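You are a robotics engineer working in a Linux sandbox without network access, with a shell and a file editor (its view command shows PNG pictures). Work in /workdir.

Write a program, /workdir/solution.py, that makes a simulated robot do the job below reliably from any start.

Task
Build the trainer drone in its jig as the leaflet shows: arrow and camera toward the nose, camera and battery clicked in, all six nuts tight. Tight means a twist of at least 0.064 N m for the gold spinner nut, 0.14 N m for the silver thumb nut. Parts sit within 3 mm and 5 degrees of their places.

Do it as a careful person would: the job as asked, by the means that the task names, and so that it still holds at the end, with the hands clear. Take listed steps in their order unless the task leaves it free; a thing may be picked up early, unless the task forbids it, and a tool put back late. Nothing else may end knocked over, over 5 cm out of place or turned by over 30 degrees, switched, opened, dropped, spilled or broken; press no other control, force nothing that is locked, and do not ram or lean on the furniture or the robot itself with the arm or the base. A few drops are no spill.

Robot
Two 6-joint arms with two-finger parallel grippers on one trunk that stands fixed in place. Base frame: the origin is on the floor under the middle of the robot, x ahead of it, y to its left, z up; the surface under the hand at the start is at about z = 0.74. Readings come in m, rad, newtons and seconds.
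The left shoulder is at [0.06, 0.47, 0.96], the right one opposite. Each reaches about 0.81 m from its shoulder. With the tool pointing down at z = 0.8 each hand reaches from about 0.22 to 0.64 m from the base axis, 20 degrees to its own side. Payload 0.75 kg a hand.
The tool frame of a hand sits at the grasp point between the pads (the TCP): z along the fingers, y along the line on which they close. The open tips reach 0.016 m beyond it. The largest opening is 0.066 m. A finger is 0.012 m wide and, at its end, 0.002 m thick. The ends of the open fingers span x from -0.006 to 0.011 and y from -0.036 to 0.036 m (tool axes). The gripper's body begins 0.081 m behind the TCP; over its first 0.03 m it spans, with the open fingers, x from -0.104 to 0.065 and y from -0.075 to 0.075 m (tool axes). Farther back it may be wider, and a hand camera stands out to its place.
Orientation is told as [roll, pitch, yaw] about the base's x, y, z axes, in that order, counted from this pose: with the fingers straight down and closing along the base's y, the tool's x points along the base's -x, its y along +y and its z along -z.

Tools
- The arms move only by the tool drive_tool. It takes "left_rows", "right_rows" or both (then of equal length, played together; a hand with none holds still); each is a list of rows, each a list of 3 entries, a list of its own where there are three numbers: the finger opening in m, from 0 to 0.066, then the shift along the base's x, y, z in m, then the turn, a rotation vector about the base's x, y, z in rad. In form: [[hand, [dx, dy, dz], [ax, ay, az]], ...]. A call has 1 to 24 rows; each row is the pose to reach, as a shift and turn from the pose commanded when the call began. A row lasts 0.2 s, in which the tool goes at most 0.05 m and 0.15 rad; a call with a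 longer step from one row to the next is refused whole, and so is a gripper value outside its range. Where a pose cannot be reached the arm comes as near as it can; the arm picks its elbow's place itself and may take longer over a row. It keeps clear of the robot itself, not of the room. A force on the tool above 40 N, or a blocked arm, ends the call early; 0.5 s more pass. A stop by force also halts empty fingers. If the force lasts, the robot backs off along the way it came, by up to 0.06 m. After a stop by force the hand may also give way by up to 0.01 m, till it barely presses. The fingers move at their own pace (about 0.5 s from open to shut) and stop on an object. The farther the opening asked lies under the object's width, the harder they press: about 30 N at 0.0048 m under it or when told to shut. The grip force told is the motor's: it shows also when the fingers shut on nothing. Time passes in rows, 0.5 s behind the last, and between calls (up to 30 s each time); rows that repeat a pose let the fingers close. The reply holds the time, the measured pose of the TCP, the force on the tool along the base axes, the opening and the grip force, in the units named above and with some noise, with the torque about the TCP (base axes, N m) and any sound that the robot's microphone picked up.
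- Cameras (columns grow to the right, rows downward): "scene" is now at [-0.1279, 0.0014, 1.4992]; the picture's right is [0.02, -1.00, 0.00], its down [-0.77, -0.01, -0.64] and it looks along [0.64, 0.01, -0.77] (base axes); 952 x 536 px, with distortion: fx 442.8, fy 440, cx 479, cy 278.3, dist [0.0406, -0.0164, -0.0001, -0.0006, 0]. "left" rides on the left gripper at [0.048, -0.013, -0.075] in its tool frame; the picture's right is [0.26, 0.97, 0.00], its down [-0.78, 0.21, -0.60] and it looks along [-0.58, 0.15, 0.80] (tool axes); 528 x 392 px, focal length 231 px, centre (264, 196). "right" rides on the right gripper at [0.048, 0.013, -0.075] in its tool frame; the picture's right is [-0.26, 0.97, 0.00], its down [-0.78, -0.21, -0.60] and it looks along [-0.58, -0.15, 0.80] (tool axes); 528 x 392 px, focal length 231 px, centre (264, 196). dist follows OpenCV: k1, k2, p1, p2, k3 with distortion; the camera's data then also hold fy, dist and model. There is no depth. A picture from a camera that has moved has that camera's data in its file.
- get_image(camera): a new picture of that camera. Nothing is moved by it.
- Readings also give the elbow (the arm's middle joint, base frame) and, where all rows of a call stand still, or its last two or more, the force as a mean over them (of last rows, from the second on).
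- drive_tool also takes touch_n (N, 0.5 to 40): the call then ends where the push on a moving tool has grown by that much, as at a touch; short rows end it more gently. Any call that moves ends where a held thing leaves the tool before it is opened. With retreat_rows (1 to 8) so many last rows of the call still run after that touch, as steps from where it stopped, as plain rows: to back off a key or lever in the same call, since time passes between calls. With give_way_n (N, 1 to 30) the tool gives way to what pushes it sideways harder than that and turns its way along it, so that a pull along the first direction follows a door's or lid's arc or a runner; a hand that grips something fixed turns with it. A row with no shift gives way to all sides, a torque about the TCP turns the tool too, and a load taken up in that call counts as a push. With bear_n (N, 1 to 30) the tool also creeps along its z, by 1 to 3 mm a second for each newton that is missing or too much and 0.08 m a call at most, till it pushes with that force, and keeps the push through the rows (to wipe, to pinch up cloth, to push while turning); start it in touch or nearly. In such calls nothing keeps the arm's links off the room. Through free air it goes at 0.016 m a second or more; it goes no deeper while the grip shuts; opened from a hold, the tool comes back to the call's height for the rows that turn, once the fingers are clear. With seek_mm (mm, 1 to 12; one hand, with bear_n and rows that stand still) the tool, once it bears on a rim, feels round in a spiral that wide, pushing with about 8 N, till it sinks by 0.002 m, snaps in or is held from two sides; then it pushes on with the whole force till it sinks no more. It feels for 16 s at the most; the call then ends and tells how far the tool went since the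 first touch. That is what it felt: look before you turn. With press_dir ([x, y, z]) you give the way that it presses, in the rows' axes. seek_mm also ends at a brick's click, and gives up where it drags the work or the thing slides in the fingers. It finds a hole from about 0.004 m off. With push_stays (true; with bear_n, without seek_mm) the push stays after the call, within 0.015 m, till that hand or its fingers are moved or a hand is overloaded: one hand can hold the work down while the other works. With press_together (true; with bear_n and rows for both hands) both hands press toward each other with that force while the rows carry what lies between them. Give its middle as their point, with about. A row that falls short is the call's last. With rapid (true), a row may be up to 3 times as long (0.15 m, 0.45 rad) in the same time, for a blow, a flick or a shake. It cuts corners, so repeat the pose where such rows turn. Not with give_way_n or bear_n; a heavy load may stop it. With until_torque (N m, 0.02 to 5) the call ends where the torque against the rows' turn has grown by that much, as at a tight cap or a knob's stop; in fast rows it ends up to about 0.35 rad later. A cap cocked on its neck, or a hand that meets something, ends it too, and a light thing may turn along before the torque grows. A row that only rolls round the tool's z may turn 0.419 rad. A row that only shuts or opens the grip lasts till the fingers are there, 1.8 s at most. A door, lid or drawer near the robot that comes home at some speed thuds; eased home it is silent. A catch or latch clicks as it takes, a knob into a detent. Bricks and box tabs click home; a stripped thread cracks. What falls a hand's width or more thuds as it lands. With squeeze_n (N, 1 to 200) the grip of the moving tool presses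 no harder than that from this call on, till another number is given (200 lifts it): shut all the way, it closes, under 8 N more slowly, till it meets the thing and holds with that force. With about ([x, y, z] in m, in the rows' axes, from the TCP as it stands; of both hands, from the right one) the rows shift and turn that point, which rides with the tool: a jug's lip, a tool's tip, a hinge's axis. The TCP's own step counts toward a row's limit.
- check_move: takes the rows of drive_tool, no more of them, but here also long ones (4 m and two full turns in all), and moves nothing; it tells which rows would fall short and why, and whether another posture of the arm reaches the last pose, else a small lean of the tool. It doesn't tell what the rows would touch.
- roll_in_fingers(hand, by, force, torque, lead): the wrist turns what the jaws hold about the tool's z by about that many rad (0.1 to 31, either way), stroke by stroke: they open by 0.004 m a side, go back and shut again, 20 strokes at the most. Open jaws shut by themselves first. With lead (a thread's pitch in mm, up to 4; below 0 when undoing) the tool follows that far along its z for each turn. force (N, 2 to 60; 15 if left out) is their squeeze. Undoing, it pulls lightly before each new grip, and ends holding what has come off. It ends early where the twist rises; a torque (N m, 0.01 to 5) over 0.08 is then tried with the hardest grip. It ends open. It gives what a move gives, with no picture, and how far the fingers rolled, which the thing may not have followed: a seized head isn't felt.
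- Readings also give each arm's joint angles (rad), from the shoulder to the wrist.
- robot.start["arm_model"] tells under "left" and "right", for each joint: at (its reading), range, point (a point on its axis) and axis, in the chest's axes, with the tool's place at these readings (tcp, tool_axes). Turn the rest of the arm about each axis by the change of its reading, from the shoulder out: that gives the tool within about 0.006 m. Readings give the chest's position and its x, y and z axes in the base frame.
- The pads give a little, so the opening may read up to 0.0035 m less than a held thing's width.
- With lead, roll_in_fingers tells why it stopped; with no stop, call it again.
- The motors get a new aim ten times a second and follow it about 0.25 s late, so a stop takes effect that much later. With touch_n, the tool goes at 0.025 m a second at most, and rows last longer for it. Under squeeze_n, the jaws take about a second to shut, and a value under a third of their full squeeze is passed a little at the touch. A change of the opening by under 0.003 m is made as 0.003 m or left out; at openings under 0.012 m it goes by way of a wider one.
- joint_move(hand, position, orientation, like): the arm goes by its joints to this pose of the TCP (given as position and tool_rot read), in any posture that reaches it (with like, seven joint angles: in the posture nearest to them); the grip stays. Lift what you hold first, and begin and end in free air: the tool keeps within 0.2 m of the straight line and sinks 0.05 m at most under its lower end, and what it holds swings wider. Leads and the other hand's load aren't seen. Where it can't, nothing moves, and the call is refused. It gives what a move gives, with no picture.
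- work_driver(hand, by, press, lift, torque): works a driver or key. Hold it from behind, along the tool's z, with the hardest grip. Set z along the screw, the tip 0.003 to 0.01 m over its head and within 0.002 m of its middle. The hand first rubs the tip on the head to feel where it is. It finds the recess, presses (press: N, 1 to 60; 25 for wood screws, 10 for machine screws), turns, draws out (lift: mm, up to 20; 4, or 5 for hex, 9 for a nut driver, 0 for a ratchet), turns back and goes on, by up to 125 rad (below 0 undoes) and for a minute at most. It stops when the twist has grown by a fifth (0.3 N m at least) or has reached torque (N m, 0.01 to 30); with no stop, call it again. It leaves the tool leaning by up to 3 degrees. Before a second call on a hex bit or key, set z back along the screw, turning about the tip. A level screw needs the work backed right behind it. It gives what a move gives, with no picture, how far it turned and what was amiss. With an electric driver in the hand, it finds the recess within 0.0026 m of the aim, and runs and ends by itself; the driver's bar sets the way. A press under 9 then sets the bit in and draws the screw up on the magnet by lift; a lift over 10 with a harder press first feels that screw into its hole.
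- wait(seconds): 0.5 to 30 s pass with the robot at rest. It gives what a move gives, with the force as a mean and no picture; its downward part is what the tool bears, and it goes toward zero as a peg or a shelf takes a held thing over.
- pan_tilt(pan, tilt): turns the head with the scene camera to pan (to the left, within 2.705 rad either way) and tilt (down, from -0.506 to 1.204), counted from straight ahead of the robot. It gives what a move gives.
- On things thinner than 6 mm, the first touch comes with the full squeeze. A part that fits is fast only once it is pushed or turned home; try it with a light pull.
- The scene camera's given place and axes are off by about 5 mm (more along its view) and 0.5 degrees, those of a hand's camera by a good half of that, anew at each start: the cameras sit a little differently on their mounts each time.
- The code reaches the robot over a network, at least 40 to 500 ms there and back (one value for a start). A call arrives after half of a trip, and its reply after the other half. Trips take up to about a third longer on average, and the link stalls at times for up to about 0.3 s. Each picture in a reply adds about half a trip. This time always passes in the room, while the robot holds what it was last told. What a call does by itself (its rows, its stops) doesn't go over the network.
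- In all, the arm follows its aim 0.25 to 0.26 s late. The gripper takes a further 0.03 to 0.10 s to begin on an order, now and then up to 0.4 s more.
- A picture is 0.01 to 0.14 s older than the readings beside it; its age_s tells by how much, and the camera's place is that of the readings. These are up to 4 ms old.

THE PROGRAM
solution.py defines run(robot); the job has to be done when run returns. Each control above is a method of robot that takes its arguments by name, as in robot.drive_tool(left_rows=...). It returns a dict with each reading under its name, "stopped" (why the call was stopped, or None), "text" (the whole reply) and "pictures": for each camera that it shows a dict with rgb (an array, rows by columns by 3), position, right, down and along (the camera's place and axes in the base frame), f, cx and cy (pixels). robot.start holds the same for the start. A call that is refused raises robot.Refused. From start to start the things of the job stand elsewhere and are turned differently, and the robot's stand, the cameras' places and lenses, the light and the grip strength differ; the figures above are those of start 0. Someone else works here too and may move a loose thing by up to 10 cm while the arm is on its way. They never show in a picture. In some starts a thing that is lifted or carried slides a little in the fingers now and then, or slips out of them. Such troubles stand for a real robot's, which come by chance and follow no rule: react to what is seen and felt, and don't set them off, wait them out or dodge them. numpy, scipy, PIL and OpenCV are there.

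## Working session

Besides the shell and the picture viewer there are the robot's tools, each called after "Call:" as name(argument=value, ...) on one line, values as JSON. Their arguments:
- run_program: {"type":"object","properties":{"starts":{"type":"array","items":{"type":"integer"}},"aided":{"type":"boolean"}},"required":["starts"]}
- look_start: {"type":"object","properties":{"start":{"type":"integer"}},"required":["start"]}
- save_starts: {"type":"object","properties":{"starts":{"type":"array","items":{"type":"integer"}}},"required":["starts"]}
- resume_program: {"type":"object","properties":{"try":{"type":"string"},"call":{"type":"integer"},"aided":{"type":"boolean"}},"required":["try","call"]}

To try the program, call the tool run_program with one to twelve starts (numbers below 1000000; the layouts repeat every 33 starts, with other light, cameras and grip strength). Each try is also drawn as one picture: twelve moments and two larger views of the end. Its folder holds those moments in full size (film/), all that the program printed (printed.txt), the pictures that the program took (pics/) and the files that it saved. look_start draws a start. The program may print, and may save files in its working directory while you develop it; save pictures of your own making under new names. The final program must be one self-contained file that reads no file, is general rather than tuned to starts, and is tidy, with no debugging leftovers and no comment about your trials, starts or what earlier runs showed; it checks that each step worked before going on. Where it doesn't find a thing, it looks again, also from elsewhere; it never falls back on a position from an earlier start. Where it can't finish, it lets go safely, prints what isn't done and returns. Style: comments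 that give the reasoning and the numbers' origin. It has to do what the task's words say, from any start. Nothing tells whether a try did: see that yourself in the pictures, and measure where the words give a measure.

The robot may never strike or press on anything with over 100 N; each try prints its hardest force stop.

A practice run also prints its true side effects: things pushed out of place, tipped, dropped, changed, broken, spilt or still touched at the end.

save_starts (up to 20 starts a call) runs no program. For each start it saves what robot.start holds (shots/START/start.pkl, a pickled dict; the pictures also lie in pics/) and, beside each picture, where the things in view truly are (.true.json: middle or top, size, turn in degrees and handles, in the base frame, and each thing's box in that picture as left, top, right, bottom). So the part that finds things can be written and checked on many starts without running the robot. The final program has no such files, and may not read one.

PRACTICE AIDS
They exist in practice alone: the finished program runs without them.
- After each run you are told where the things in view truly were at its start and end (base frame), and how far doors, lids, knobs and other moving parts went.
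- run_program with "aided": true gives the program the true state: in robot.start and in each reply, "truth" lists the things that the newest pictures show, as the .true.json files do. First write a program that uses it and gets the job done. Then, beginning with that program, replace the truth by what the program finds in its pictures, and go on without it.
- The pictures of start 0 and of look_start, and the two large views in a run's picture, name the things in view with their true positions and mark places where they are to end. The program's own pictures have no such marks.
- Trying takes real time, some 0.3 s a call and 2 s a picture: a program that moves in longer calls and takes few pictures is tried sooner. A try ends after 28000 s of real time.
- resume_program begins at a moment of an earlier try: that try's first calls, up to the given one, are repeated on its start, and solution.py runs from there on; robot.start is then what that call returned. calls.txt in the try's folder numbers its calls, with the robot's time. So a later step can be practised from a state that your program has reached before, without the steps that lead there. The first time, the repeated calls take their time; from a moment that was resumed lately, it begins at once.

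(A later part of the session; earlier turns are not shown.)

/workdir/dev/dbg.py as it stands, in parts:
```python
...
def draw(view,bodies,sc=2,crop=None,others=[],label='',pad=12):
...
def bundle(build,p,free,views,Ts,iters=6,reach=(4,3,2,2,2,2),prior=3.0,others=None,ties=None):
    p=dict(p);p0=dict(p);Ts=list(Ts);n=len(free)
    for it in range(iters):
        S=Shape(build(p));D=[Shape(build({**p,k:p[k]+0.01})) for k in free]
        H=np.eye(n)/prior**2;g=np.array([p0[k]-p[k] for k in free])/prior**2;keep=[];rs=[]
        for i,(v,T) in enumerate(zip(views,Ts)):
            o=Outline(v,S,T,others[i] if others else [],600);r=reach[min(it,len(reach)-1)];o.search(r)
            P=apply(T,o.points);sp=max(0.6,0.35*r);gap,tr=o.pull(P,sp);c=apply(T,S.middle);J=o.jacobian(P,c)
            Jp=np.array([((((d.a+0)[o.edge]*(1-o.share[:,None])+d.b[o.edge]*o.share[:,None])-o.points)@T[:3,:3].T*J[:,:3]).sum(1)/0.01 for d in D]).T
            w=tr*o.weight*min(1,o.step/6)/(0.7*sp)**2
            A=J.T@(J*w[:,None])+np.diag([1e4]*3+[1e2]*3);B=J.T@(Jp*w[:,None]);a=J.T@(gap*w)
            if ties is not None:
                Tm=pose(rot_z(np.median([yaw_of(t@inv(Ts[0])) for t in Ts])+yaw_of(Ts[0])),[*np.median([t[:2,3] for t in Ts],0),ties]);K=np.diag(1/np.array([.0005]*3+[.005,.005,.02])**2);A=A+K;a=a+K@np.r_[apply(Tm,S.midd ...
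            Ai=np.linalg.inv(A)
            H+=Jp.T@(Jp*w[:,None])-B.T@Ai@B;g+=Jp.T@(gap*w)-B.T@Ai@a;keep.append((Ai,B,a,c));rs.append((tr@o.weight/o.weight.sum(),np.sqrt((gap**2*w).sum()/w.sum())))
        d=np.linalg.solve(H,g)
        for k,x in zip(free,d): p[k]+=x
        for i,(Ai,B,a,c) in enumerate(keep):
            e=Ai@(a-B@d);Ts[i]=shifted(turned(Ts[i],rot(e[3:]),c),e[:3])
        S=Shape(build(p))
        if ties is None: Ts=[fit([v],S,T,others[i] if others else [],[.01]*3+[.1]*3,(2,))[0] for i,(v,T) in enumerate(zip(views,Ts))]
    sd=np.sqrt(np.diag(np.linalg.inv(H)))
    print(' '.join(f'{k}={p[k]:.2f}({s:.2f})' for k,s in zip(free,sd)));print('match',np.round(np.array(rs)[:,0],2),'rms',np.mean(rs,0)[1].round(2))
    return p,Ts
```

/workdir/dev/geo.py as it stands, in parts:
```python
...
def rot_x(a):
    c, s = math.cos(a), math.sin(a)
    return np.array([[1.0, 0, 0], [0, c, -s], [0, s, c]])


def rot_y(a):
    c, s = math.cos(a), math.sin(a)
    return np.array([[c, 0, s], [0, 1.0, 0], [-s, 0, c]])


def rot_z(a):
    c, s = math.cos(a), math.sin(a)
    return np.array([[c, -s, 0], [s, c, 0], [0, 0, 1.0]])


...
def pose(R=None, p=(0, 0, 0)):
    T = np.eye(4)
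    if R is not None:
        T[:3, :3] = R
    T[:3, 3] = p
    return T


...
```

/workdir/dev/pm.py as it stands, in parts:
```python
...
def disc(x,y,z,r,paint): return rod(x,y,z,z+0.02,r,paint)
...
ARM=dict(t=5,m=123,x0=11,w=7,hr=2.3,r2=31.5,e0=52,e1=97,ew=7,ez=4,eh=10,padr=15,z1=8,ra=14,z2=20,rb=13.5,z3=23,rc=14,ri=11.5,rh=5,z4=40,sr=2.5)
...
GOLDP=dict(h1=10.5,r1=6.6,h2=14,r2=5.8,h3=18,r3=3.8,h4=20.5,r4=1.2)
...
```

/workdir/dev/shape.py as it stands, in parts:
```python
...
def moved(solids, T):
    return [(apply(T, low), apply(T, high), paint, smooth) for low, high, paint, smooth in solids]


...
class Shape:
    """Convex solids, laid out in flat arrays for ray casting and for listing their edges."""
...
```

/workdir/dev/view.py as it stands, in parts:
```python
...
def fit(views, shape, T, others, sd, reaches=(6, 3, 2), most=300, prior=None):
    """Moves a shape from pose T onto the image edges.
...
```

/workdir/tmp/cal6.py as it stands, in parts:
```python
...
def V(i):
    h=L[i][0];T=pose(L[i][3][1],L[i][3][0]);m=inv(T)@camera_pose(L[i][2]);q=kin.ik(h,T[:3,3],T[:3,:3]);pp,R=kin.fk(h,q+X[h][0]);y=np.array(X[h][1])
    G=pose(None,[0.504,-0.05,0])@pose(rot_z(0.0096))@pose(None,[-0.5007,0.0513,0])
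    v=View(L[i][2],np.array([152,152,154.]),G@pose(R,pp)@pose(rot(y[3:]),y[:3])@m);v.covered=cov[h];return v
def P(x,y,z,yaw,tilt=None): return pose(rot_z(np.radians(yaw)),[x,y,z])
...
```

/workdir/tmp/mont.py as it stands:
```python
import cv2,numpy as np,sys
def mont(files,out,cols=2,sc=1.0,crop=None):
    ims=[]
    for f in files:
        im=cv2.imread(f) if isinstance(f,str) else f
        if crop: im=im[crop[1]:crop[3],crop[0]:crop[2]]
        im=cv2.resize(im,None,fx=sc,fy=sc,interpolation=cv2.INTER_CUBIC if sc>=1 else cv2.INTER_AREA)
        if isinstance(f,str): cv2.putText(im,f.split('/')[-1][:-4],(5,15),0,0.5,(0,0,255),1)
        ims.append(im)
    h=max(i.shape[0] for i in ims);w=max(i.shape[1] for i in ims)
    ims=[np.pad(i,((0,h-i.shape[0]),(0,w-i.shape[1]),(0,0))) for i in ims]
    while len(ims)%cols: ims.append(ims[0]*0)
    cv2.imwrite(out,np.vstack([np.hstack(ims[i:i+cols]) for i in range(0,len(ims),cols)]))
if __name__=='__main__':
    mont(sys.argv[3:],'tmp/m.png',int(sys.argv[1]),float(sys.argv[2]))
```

View /workdir/tmp/m.png

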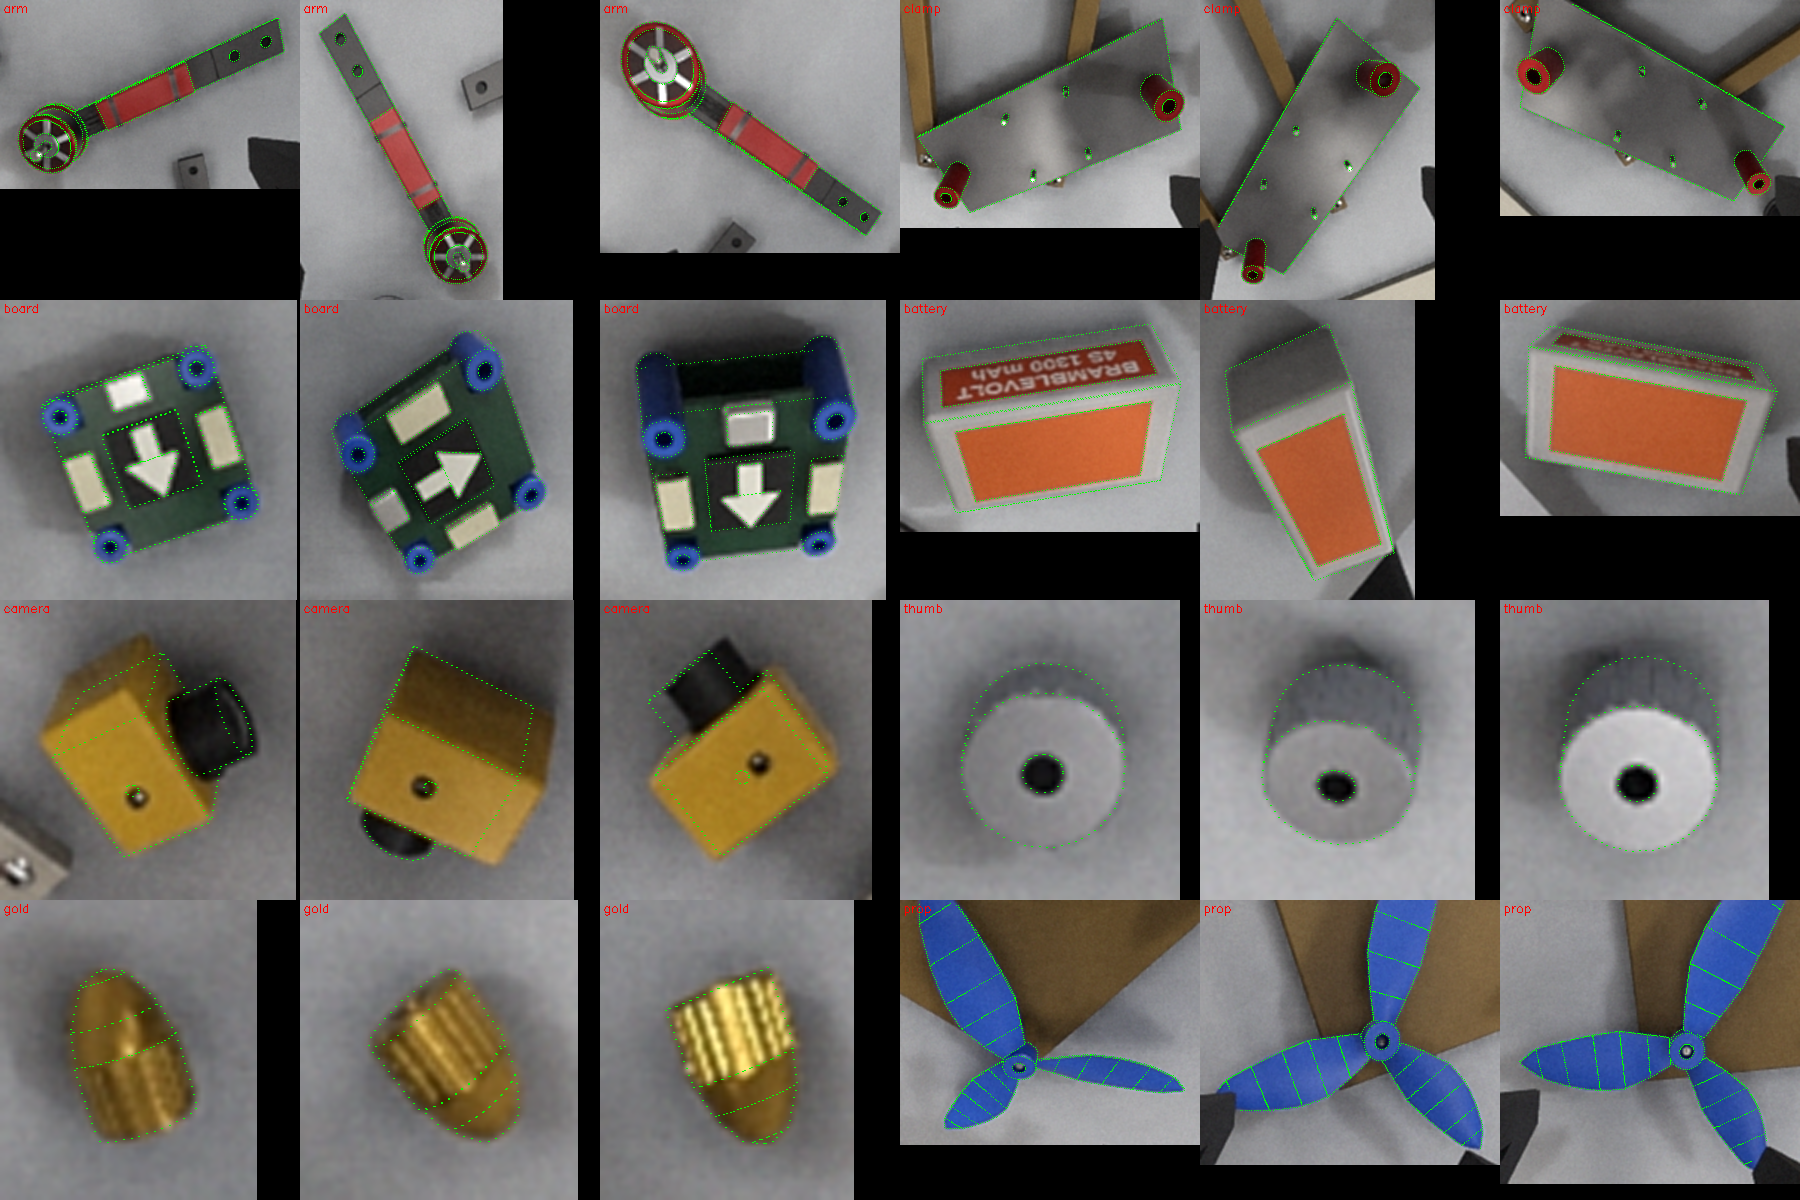

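```bash
cd /workdir; python3 - <<'E'
s=open('dev/dbg.py').read()
s=s.replace("Tm=pose(rot_z(np.median","Tm=ties if np.ndim(ties) else pose(rot_z(np.median").replace("[.0005]*3+[.005,.005,.02]","[.0004]*3+[.004,.004,.004]")
open('dev/dbg.py','w').write(s)
E
cat >> dev/pm.py <<'E'
def camera(p):
    L=moved([rod(0,0,p['d'],p['l'],p['r'],BLACK)],pose(rot_y(-math.pi/2),[0,0,p['lz']*MM]))
    sc=[moved([disc(0,0,p['w'],p['sr'],UNKNOWN)],pose(rot_x(s*math.pi/2),[p['sx']*MM,0,p['sz']*MM]))[0] for s in(-1,1)]
    return [box(-p['d'],p['d'],-p['w'],p['w'],0,p['h'],YELLOW)]+L+sc
CAMERA=dict(d=8.7,w=11,h=27,l=17.7,r=6.6,lz=16,sx=0,sz=16,sr=2)
def thumb(p): return [rod(0,0,p['z0'],13,p['r'],SILVER),disc(0,0,13,p['hr'],BLACK)]
THUMB=dict(z0=3,r=9.8,hr=2.5)
def battery(p):
    a,b,h=p['a'],p['w'],32
    return [box(-a,a,-b,b,p['z0'],p['z1'],GREY),box(-p['lx'],p['lx'],-p['ly'],p['ly'],31,h+.05,ORANGE),box(-p['sx'],p['sx'],-17.55,17.55,p['s0'],p['s1'],ORANGE)]
BATT=dict(a=35.3,w=17,z0=0.5,z1=31.5,lx=28,ly=13,sx=30,s0=7,s1=25)
E
cat > tmp/t11.py <<'E'
from cal6 import *
from pm import *
jobs={'battery':(battery,BATT,range(85,92),P(0.323,-0.381,0.7395,135),[]),
'camera':(camera,CAMERA,range(101,109),P(0.3568,0.0543,0.7505,-23)@pose(rot_x(-np.pi/2))@pose(None,[0,0,-0.0135]),[]),
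'thumb':(thumb,THUMB,[109,110,111,113],P(0.5215,0.430,0.7395,0),[]),
'arm':(arm,dict(ARM,m=123.7,e0=52.6,e1=97.3,eh=11,z1=7,ra=15.2,z2=22.5,z3=24.6,rc=13.5,z4=41),range(71,79),P(0.2884,-0.2451,0.7395,-1),['x0','t']),
'gold':(gold,GOLDP,range(114,120),P(0.3475,0.1295,0.746,-32)@pose(rot_y(np.pi/2)),[])}
ims=[]
for name in sys.argv[1:]:
    b,p,I,T0,fix=jobs[name];S=Shape(b(p));Vs=[V(i) for i in I]
    T0=fit(Vs,S,T0,[],[.003,.003,.003,.1,.1,.2],(10,6,4,3))[0]
    p=dict(p,X=0,Y=0,Z=0,A=0,B=0,C=0);bb=lambda p:moved(b(p),pose(rot(np.array([p['A'],p['B'],p['C']])*0.02),np.array([p['X'],p['Y'],p['Z']])*MM))
    print('==',name)
    p,Ts=bundle(bb,p,[k for k in p if k not in fix],Vs,[T0]*len(Vs),8,(4,4,3,3,2),prior=1.5,ties=T0);S=Shape(bb(p))
    T=T0@pose(rot(np.array([p['A'],p['B'],p['C']])*0.02),np.array([p['X'],p['Y'],p['Z']])*MM);print(T[:3,3],T[2,:3])
    ims+=[draw(v,[(S,T)],220,'auto',label=name) for v,T in list(zip(Vs,Ts))[:4]]
mont(ims,'tmp/m.png',8)
E
python3 tmp/t11.py camera battery thumb gold arm
```

```text
== camera
d=8.67(0.04) w=10.24(0.09) h=26.04(0.09) l=17.77(0.08) r=6.69(0.06) lz=16.41(0.11) sx=-0.03(0.09) sz=16.30(0.11) sr=1.73(0.06) X=0.56(0.16) Y=-0.60(0.30) Z=0.14(0.17) A=-0.51(0.25) B=-1.12(0.19) C=-1.26(0.21)
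match [0.7  0.74 0.71 0.71 0.7  0.73 0.75 0.7 ] rms 0.32
[0.3526 0.0399 0.751 ] [ 0.003  -1.     -0.0055]
== battery
a=35.03(0.07) w=16.76(0.04) z0=0.07(0.15) z1=31.04(0.08) lx=27.75(0.07) ly=12.69(0.04) sx=29.98(0.12) s0=9.61(0.15) s1=24.66(0.18) X=-0.02(0.18) Y=0.58(0.16) Z=0.50(0.28) A=1.28(0.12) B=-0.01(0.13) C=0.21(0.09)
match [0.61 0.66 0.71 0.64 0.7  0.65 0.68] rms 0.35
[ 0.3232 -0.382   0.7395] [-0.0101 -0.0038  0.9999]
== thumb
z0=2.91(0.25) r=9.68(0.06) hr=2.49(0.07) X=-0.09(0.23) Y=0.19(0.33) Z=-0.12(0.50) A=0.95(0.58) B=0.48(0.54) C=0.18(1.21)
match [0.75 0.76 0.73 0.82] rms 0.32
[0.5189 0.4301 0.7377] [-0.0254 -0.0111  0.9996]
== gold
h1=9.96(0.13) r1=6.41(0.24) h2=13.35(0.20) r2=5.93(0.16) h3=18.39(0.21) r3=2.99(0.24) h4=19.31(0.31) r4=0.57(0.85) X=0.10(0.53) Y=-0.22(0.21) Z=0.17(0.19) A=-0.55(0.44) B=1.20(0.57) C=0.10(1.44)
match [0.65 0.66 0.68 0.7  0.63 0.7 ] rms 0.35
[0.3461 0.1301 0.7464] [-0.9941 -0.1081  0.0122]
== arm
m=123.89(0.38) w=6.93(0.03) hr=2.22(0.04) r2=31.49(0.12) e0=52.56(0.18) e1=97.47(0.30) ew=6.83(0.04) ez=3.46(0.84) eh=11.42(0.37) padr=15.06(0.10) z1=8.03(0.45) ra=15.21(0.08) z2=23.00(0.33) rb=13.53(0.08) z3=25.18(0.28) rc=13.63(0.07) ri=11.46(0.06) rh=5.67(0.05) z4=41.78(0.42) sr=2.14(0.06) X=-0.16(0.24) Y=-0.02(0.18) Z=-0.32(0.64) A=-0.09(0.12) B=0.15(0.19) C=0.01(0.07)
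match [0.67 0.68 0.67 0.76 0.66 0.65 0.65 0.67] rms 0.36
[ 0.2882 -0.2451  0.7396] [-0.0142  0.002   0.9999]
```

View /workdir/tmp/m.png

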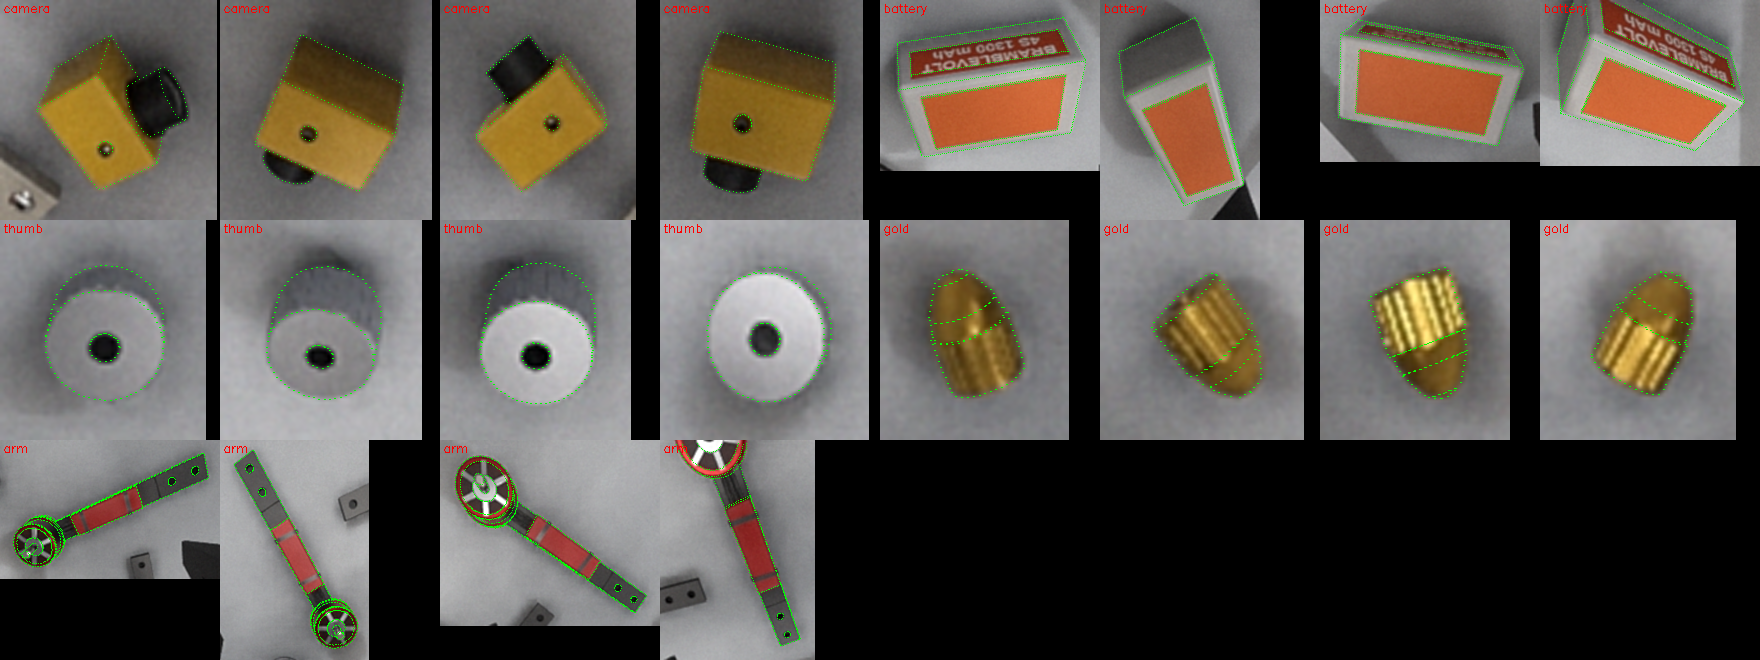

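```bash
cd /workdir; ls; ls dev tmp runs; wc -l dev/*.py; cat dev/geo.py dev/kin.py
```

```text
dev
pics
runs
shots
solution.py
start0
tmp
dev:
__pycache__
dbg.py
ex.py
geo.py
kin.py
paints.py
pm.py
shape.py
view.py

runs:
003_start0
004_start0
005_start0
006_start0

tmp:
a.png
b.png
cal6.py
g0.png
g1.png
g2.png
jig.pkl
m.png
m2.png
mont.py
p.png
t1.py
t10.py
t11.py
t2.py
t3.py
t4.py
t5.py
t6.py
t7.py
t8.py
t9.py
tab.py
   62 dev/dbg.py
   45 dev/ex.py
   76 dev/geo.py
   28 dev/kin.py
   56 dev/paints.py
   79 dev/pm.py
   89 dev/shape.py
  162 dev/view.py
  597 total
import math

import cv2
import numpy as np
from scipy.spatial.transform import Rotation

MM = 0.001
UP = np.array([0.0, 0.0, 1.0])


def rot_x(a):
    c, s = math.cos(a), math.sin(a)
    return np.array([[1.0, 0, 0], [0, c, -s], [0, s, c]])


def rot_y(a):
    c, s = math.cos(a), math.sin(a)
    return np.array([[c, 0, s], [0, 1.0, 0], [-s, 0, c]])


def rot_z(a):
    c, s = math.cos(a), math.sin(a)
    return np.array([[c, -s, 0], [s, c, 0], [0, 0, 1.0]])


def rot(vector):
    return cv2.Rodrigues(np.array(vector, float))[0]


def turn_of(R):
    return Rotation.from_matrix(R[:3, :3]).as_rotvec()


def pose(R=None, p=(0, 0, 0)):
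    T = np.eye(4)
    if R is not None:
        T[:3, :3] = R
    T[:3, 3] = p
    return T


def inv(T):
    return pose(T[:3, :3].T, -T[:3, :3].T @ T[:3, 3])


def apply(T, points):
    return np.asarray(points) @ T[:3, :3].T + T[:3, 3]


def shifted(T, d):
    return pose(T[:3, :3], T[:3, 3] + d)


def turned(T, R, centre):
    """T turned by R about a point, both given in T's parent frame."""
    return pose(R @ T[:3, :3], R @ (T[:3, 3] - centre) + centre)


def yaw_of(T):
    return math.atan2(T[1, 0] - T[0, 1], T[0, 0] + T[1, 1])


def tilt_of(T):
    return math.acos(min(1.0, max(-1.0, T[2, 2])))


def wrap(a, period=2 * math.pi):
    return (a + period / 2) % period - period / 2


def norm(v):
    return np.linalg.norm(v, axis=-1)


def unit(v):
    return v / np.maximum(norm(v), 1e-12)[..., None]
import numpy as np
from scipy.spatial.transform import Rotation as Ro
R0=np.diag([-1.,1,-1])
def rpy(r): return Ro.from_euler('xyz',r).as_matrix()@R0
def Rz(a): c,s=np.cos(a),np.sin(a); return np.array([[c,-s,0],[s,c,0],[0,0,1.]])
def Ry(a): c,s=np.cos(a),np.sin(a); return np.array([[c,0,s],[0,1.,0],[-s,0,c]])
def Rx(a): c,s=np.cos(a),np.sin(a); return np.array([[1.,0,0],[0,c,-s],[0,s,c]])
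def rotvec(R): return Ro.from_matrix(R).as_rotvec()
def rotm(v): return Ro.from_rotvec(v).as_matrix()
L1=np.hypot(0.3,0.06);A1=np.arctan2(0.06,0.3);L2=0.3;L3=0.2
SH={'left':np.array([0.0598,0.47,0.96]),'right':np.array([0.0598,-0.47,0.96])}
SG={'left':-1,'right':1}
LO=np.array([-3.054,-1.815,0.035,-3.054,-1.8326,-3.054]);HI=np.array([3.054,1.2217,3.1067,3.054,2.199,3.054])
def fk(h,q):
    s=SG[h]
    A=Rz(s*q[0]);B=A@Ry(q[1]);e=SH[h]+B@np.array([0.06,0,0.3]);C=B@Ry(q[2]);w=e+C[:,2]*L2
    R=C@Rz(s*q[3])@Ry(q[4])@Rz(s*q[5])
    return w+R[:,2]*L3,R
def ik(h,p,R,flip=False):
    s=SG[h];w=p-R[:,2]*L3-SH[h];d=np.linalg.norm(w)
    if d>=L1+L2: return None
    az=np.arctan2(w[1],w[0]);el=np.arctan2(np.hypot(w[0],w[1]),w[2])
    b=np.arccos((L1*L1+d*d-L2*L2)/(2*L1*d));g=np.arccos((d*d-L1*L1-L2*L2)/(2*L1*L2))
    q1=el-b-A1;q2=g+A1
    M=(Rz(az)@Ry(q1+q2)).T@R
    k=-1 if flip else 1
    return np.array([s*az,q1,q2,s*np.arctan2(k*M[1,2],k*M[0,2]),k*np.arccos(np.clip(M[2,2],-1,1)),s*np.arctan2(k*M[2,1],-k*M[2,0])])
def q6(a): return np.array([a[0],a[1],a[3],a[4],a[5],a[6]])
```

```bash
cd /workdir; cat dev/shape.py dev/paints.py dev/view.py
```

```text
from geo import *
#--
SIDES = 20


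def loft(low, high, paint, smooth=False):
    """A convex solid between two anticlockwise rings of corners, given in mm."""
    return np.array(low, float) * MM, np.array(high, float) * MM, paint, smooth


def prism(outline, z0, z1, paint):
    return loft([(x, y, z0) for x, y in outline], [(x, y, z1) for x, y in outline], paint)


def box(x0, x1, y0, y1, z0, z1, paint):
    x0, x1, y0, y1 = min(x0, x1), max(x0, x1), min(y0, y1), max(y0, y1)
    return prism([(x0, y0), (x1, y0), (x1, y1), (x0, y1)], z0, z1, paint)


def rod(x, y, z0, z1, r, paint, top=None, sides=SIDES):
    """A cylinder or, with another radius at the top, a cone. Its flats straddle the true circle."""
    a = np.arange(sides) * 2 * math.pi / sides
    k = 2 / (1 + math.cos(math.pi / sides))
    low, high = ([(x + k * q * math.cos(t), y + k * q * math.sin(t), z) for t in a]
                 for q, z in ((r, z0), (top or r, z1)))
    return loft(low, high, paint, True)


def wall(inner, outer, half, z0, z1, bevel, paint, mid=0.0):
    """A locating wall across +x whose inner top edge is bevelled into a lead-in."""
    s = math.copysign(1, outer - inner)
    section = [(inner, z0), (outer, z0), (outer, z1), (inner + s * bevel, z1), (inner, z1 - bevel)][::int(s)]
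    return loft([(x, mid + half, z) for x, z in section], [(x, mid - half, z) for x, z in section], paint)


def moved(solids, T):
    return [(apply(T, low), apply(T, high), paint, smooth) for low, high, paint, smooth in solids]


def spun(solids, degrees):
    return moved(solids, pose(rot_z(math.radians(degrees))))


class Shape:
    """Convex solids, laid out in flat arrays for ray casting and for listing their edges."""

    def __init__(self, solids):
        self.solids = solids
        self.paint = np.array([s[2] for s in solids])
        self.normals = np.zeros((len(solids), SIDES + 2, 3))
        self.offsets = np.ones((len(solids), SIDES + 2))
        edges, balls = [], []
        for i, (low, high, _, smooth) in enumerate(solids):
            n = len(low)
            low2, high2 = np.roll(low, -1, 0), np.roll(high, -1, 0)
            side = unit(np.cross(high2 - low, high - low2))
            below, above = -unit(np.cross(low, low2).sum(0)), unit(np.cross(high, high2).sum(0))
            self.normals[i, :n + 2] = np.vstack([side, below, above])
            corners = np.vstack([low, high])
            self.offsets[i, :n + 2] = (corners @ self.normals[i, :n + 2].T).max(0)
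            middle = (corners.min(0) + corners.max(0)) / 2
            balls.append([*middle, norm(corners - middle).max()])
            for a, b, other, sharp in ((low, low2, below, 1), (high, high2, above, 1),
                                       (low, high, np.roll(side, 1, 0), not smooth)):
                edges.append(np.hstack([a, b, side, np.broadcast_to(other, (n, 3)), np.tile([sharp, i], (n, 1))]))
        edges, self.balls = np.vstack(edges), np.array(balls)
        self.a, self.b, self.n1, self.n2 = (edges[:, k:k + 3] for k in (0, 3, 6, 9))
        self.sharp, self.owner = edges[:, 12] > 0, edges[:, 13].astype(int)
        self.low, self.high = self.a.min(0), np.maximum(self.a, self.b).max(0)
        self.middle = (self.low + self.high) / 2
        self.radius = norm(self.high - self.middle)

    def cast(self, origin, rays):
        """How far each unit ray gets before it meets a solid, and which solid that is (-1: none)."""
        to = self.balls[:, :3] - origin
        ray, solid = np.nonzero((to ** 2).sum(1) - (rays @ to.T) ** 2 < self.balls[:, 3] ** 2)
        slope = np.einsum('pkj,pj->pk', self.normals[solid], rays[ray])
        slope[slope == 0] = 1e-12
        t = (self.offsets - self.normals @ origin)[solid] / slope
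        enter, leave = np.where(slope < 0, t, 0).max(1), np.where(slope > 0, t, np.inf).min(1)
        order = np.flatnonzero(enter < leave)
        order = order[np.argsort(-enter[order])]
        far, which = np.full(len(rays), np.inf), np.full(len(rays), -1)
        far[ray[order]], which[ray[order]] = enter[order], solid[order]
        return far, which

    def distance(self, points):
        """The distance of each point from the nearest solid, a little short near corners."""
        return (np.einsum('skj,pj->psk', self.normals, points) - self.offsets).max(2).min(1)
from geo import *
#--
# Each paint: its colour where the bare table is (1, 1, 1), and the range of brightness that shade and gloss give it.
PAINTS = []


def paint(r, g, b, darkest, brightest):
    PAINTS.append((r, g, b, darkest, brightest))
    return len(PAINTS) - 1


UNKNOWN = paint(1.00, 1.00, 1.00, 0.00, 9.00)
BEIGE = paint(1.12, 1.07, 0.97, 0.45, 1.35)
GREY = paint(1.06, 1.04, 1.02, 0.45, 1.35)
ORANGE = paint(1.25, 0.55, 0.28, 0.35, 0.95)
RED = paint(1.08, 0.26, 0.28, 0.22, 0.80)
SLATE = paint(0.40, 0.40, 0.42, 0.20, 0.70)
CARBON = paint(0.42, 0.41, 0.41, 0.15, 0.62)
CLAMP = paint(0.62, 0.61, 0.61, 0.25, 1.00)
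STEEL = paint(1.00, 0.98, 0.95, 0.10, 1.70)
BLACK = paint(0.15, 0.15, 0.15, 0.00, 0.35)
YELLOW = paint(1.05, 0.72, 0.16, 0.30, 1.00)
GOLD = paint(0.85, 0.58, 0.15, 0.20, 1.20)
WOOD = paint(0.75, 0.55, 0.26, 0.25, 0.70)
TEAL = paint(0.22, 0.50, 0.52, 0.15, 0.65)
GREEN = paint(0.18, 0.32, 0.24, 0.10, 0.60)
BLUE = paint(0.28, 0.48, 1.10, 0.30, 0.85)
WHITE = paint(1.35, 1.33, 1.26, 0.90, 1.70)
CREAM = paint(1.20, 1.15, 0.98, 0.70, 1.50)
SILVER = paint(0.95, 0.95, 0.98, 0.40, 1.60)
PAINTS = np.array(PAINTS)


def tone(colour):
    """Brightness, and two colour differences that hardly change with it."""
    r, g, b = colour[..., 0], colour[..., 1], colour[..., 2]
    light = (r + g + b) / 3
    return light, (r - b) / (light + 0.1), (g - (r + b) / 2) / (light + 0.1)


LIGHT, WARM, LEAF = tone(PAINTS[:, :3])
SCATTER = 0.08 + 0.3 * np.hypot(WARM, LEAF)
SCATTER[UNKNOWN] = 99.0
CONTRAST = 1 - 0.7 * np.eye(len(PAINTS))


def likeness(colour, paints):
    """From 1 where a colour could be that paint to 0 where it could not."""
    light, warm, leaf = tone(colour)
    beyond = np.maximum(0, np.maximum(PAINTS[paints, 3] - light, light - PAINTS[paints, 4]))
    return np.exp(-0.5 * (((warm - WARM[paints]) ** 2 + (leaf - LEAF[paints]) ** 2) / SCATTER[paints] ** 2
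                          + (beyond / 0.12) ** 2))


def suits(colour, paints):
    return 0.2 + 0.8 * likeness(colour, paints)
from shape import *
from paints import *
#--


class View:
    """A picture as from a pinhole camera at pose T, with colours relative to the bare table's."""

    def __init__(self, picture, white, T=None):
        rgb = picture['rgb']
        self.f, self.centre = picture['f'], np.array([picture['cx'], picture['cy']]) - 0.5
        if 'dist' in picture:
            K = np.array([[self.f, 0, self.centre[0]], [0, picture['fy'], self.centre[1]], [0, 0, 1]])
            pinhole = K.copy()
            pinhole[1, 1] = self.f
            maps = cv2.initUndistortRectifyMap(K, np.array(picture['dist'], float), None, pinhole,
                                               rgb.shape[1::-1], cv2.CV_32FC1)
            rgb = cv2.remap(rgb, *maps, cv2.INTER_CUBIC, borderMode=cv2.BORDER_REPLICATE)
        self.image = (rgb / white).astype(np.float32)
        self.size = np.array(rgb.shape[1::-1])
        self.T = camera_pose(picture) if T is None else T
        self.covered = np.zeros(rgb.shape[:2], np.uint8)

    @property
    def eye(self):
        return self.T[:3, 3]

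    def pixels(self, points):
        c = (points - self.eye) @ self.T[:3, :3]
        return c[..., :2] / np.maximum(c[..., 2:], 1e-4) * self.f + self.centre

    def rays(self, uv):
        xy = (np.asarray(uv, float) - self.centre) / self.f
        return unit(np.concatenate([xy, np.ones_like(xy[..., :1])], -1)) @ self.T[:3, :3].T

    def at_height(self, uv, z):
        d = self.rays(uv)
        return self.eye + d * (z - self.eye[2]) / np.minimum(d[..., 2:], -1e-3)

    def shows(self, uv, margin=2):
        inside = np.all((uv >= margin) & (uv <= self.size - 1 - margin), -1)
        u, v = np.moveaxis(np.clip(np.rint(uv), 0, self.size - 1).astype(int), -1, 0)
        return inside & (self.covered[v, u] == 0)

    def colours(self, uv):
        """The colours at a table of image points (rows, columns, 2)."""
        return cv2.remap(self.image, uv.astype(np.float32), None, cv2.INTER_LINEAR, borderMode=cv2.BORDER_REPLICATE)

    def cast(self, bodies, uv):
        """For each pixel: the distance, the body and its solid (-1: none), and the paint seen there."""
        rays = self.rays(uv)
        far = np.full(len(rays), np.inf)
        body, solid, paint = (np.full(len(rays), v) for v in (-1, -1, UNKNOWN))
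        for i, (shape, T) in enumerate(bodies):
            to = apply(T, shape.middle) - self.eye
            near = np.flatnonzero(to @ to - (rays @ to) ** 2 < shape.radius ** 2)
            if len(near):
                t, which = shape.cast(apply(inv(T), self.eye), rays[near] @ T[:3, :3])
                hit = t < far[near]
                near, which = near[hit], which[hit]
                far[near], body[near], solid[near], paint[near] = t[hit], i, which, shape.paint[which]
        return far, body, solid, paint


def camera_pose(picture):
    axes = np.array([picture[k] for k in ('right', 'down', 'along')], float).T
    u, _, vt = np.linalg.svd(axes)
    return pose(u @ vt, picture['position'])


class Outline:
    """Points along the edges of a shape that a view should show, and the image edges found across them."""

    def __init__(self, view, shape, T, others, most):
        eye = apply(inv(T), view.eye)
        front1, front2 = (((eye - shape.a) * n).sum(1) > 0 for n in (shape.n1, shape.n2))
        edge = np.flatnonzero((front1 != front2) | (front1 & shape.sharp))
        a, b = (view.pixels(apply(T, p[edge])) for p in (shape.a, shape.b))
        length = np.minimum(norm(b - a), 600.0) * np.all((np.maximum(a, b) > 0) & (np.minimum(a, b) < view.size), 1)
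        ends = np.cumsum(length)
        step = max(1.5, ends[-1] / (3 * most))
        at = np.arange(step / 2, ends[-1], step)
        k = np.searchsorted(ends, at)
        edge, share = edge[k], 1 - (ends[k] - at) / length[k]
        points = shape.a[edge] + (shape.b - shape.a)[edge] * share[:, None]
        across = unit((b - a)[k] @ [[0, -1], [1, 0]])
        uv = view.pixels(apply(T, points))
        keep = np.flatnonzero(view.shows(uv))
        sides = np.vstack([uv[keep] + s * across[keep] for s in (-0.3, 0.3)])
        _, body, solid, paint = (x.reshape(2, -1) for x in view.cast([(shape, T)] + others, sides))
        own = (body == 0) & (solid == shape.owner[edge[keep]])
        keep, paint = keep[own.any(0)], paint[:, own.any(0)]
        self.view, self.paints, self.step = view, paint, step
        self.edge, self.share = edge[keep], share[keep]
        self.points, self.uv, self.across = points[keep], uv[keep], across[keep]
        self.weight = CONTRAST[paint[0], paint[1]]

    def search(self, reach):
        """Keeps, for each point, the few image edges within reach whose two sides suit its paints best."""
        offsets = np.arange(-2 * reach - 4, 2 * reach + 5) / 2
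        line = self.uv[:, None] + offsets[:, None] * self.across[:, None]
        along = (self.across @ [[0, -1], [1, 0]])[:, None]
        profile = sum(self.view.colours(line + s * along) for s in (-1, 0, 1)) / 3
        slope = norm(profile[:, 5:-1] + profile[:, 4:-2] - profile[:, 2:-4] - profile[:, 1:-5]) / 2
        before, here, after = slope[:, :-2], slope[:, 1:-1], slope[:, 2:]
        peak = (here > before) & (here >= after) & self.view.shows(line[:, 4:-4], 1)
        where = offsets[4:-4] + 0.25 * (after - before) / np.maximum(2 * here - before - after, 1e-6)
        behind, ahead = profile[:, 1:-7], profile[:, 7:-1]
        strength = (here / (0.15 + (behind + ahead).mean(2) / 2)) ** 2
        worth = peak * strength / (strength + 0.15 ** 2)
        worth *= suits(behind, self.paints[0][:, None]) * suits(ahead, self.paints[1][:, None])
        best = np.argsort(-worth, 1)[:, :4]
        self.worth, self.found = np.take_along_axis(worth, best, 1), np.take_along_axis(where, best, 1)
        self.found[self.worth == 0] = 0

    def pull(self, points, spread):
        """The mean gap from each projected point to the image edges near it, and the trust in it (0 to 1)."""
        gaps = self.found - ((self.view.pixels(points) - self.uv) * self.across).sum(1)[:, None]
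        w = self.worth * np.exp(-0.5 * (gaps / spread) ** 2)
        total = w.sum(1)
        return (w * gaps).sum(1) / (total + 1e-9), total / (total + 0.15)

    def jacobian(self, points, centre):
        """How far the points move across their edges (px) for a shift and a turn about a centre."""
        c = (points - self.view.eye) @ self.view.T[:3, :3]
        g = np.column_stack([self.across, -(self.across * c[:, :2]).sum(1) / c[:, 2]]) * self.view.f / c[:, 2:]
        g = g @ self.view.T[:3, :3].T
        return np.hstack([g, np.cross(points - centre, g)])


def fit(views, shape, T, others, sd, reaches=(6, 3, 2), most=300, prior=None):
    """Moves a shape from pose T onto the image edges.

    sd (shifts, then turns, in the world's axes) is how far it is expected to lie from the prior pose.
    Returns the pose, the share of its outline that was found, and that outline's length in px.
    """
    prior = T if prior is None else prior
    stiffness = np.diag(1 / np.square(sd))
    match = length = 0.0
    for reach in reaches:
        outlines = [o for o in (Outline(v, shape, T, others, most) for v in views) if len(o.uv) > 5]
        if not outlines:
            return T, 0.0, 0.0
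        for o in outlines:
            o.search(reach)
        for spread in np.geomspace(0.6 * reach, max(0.6, 0.2 * reach), 5):
            centre = apply(T, shape.middle)
            away = np.r_[centre - apply(prior, shape.middle), turn_of(T[:3, :3] @ prior[:3, :3].T)]
            H, g, match, length = stiffness.copy(), -stiffness @ away, 0.0, 0.0
            for o in outlines:
                points = apply(T, o.points)
                gap, trust = o.pull(points, spread)
                J = o.jacobian(points, centre)
                # Neighbouring points share their errors: some 6 px of edge count as one measurement.
                w = trust * o.weight * min(1.0, o.step / 6) / (0.7 * spread) ** 2
                H += J.T @ (J * w[:, None])
                g += J.T @ (gap * w)
                match += trust @ o.weight * o.step
                length += o.weight.sum() * o.step
            d = np.linalg.solve(H, g)
            T = shifted(turned(T, rot(d[3:]), centre), d[:3])
    return T, match / max(length, 1e-6), length
```

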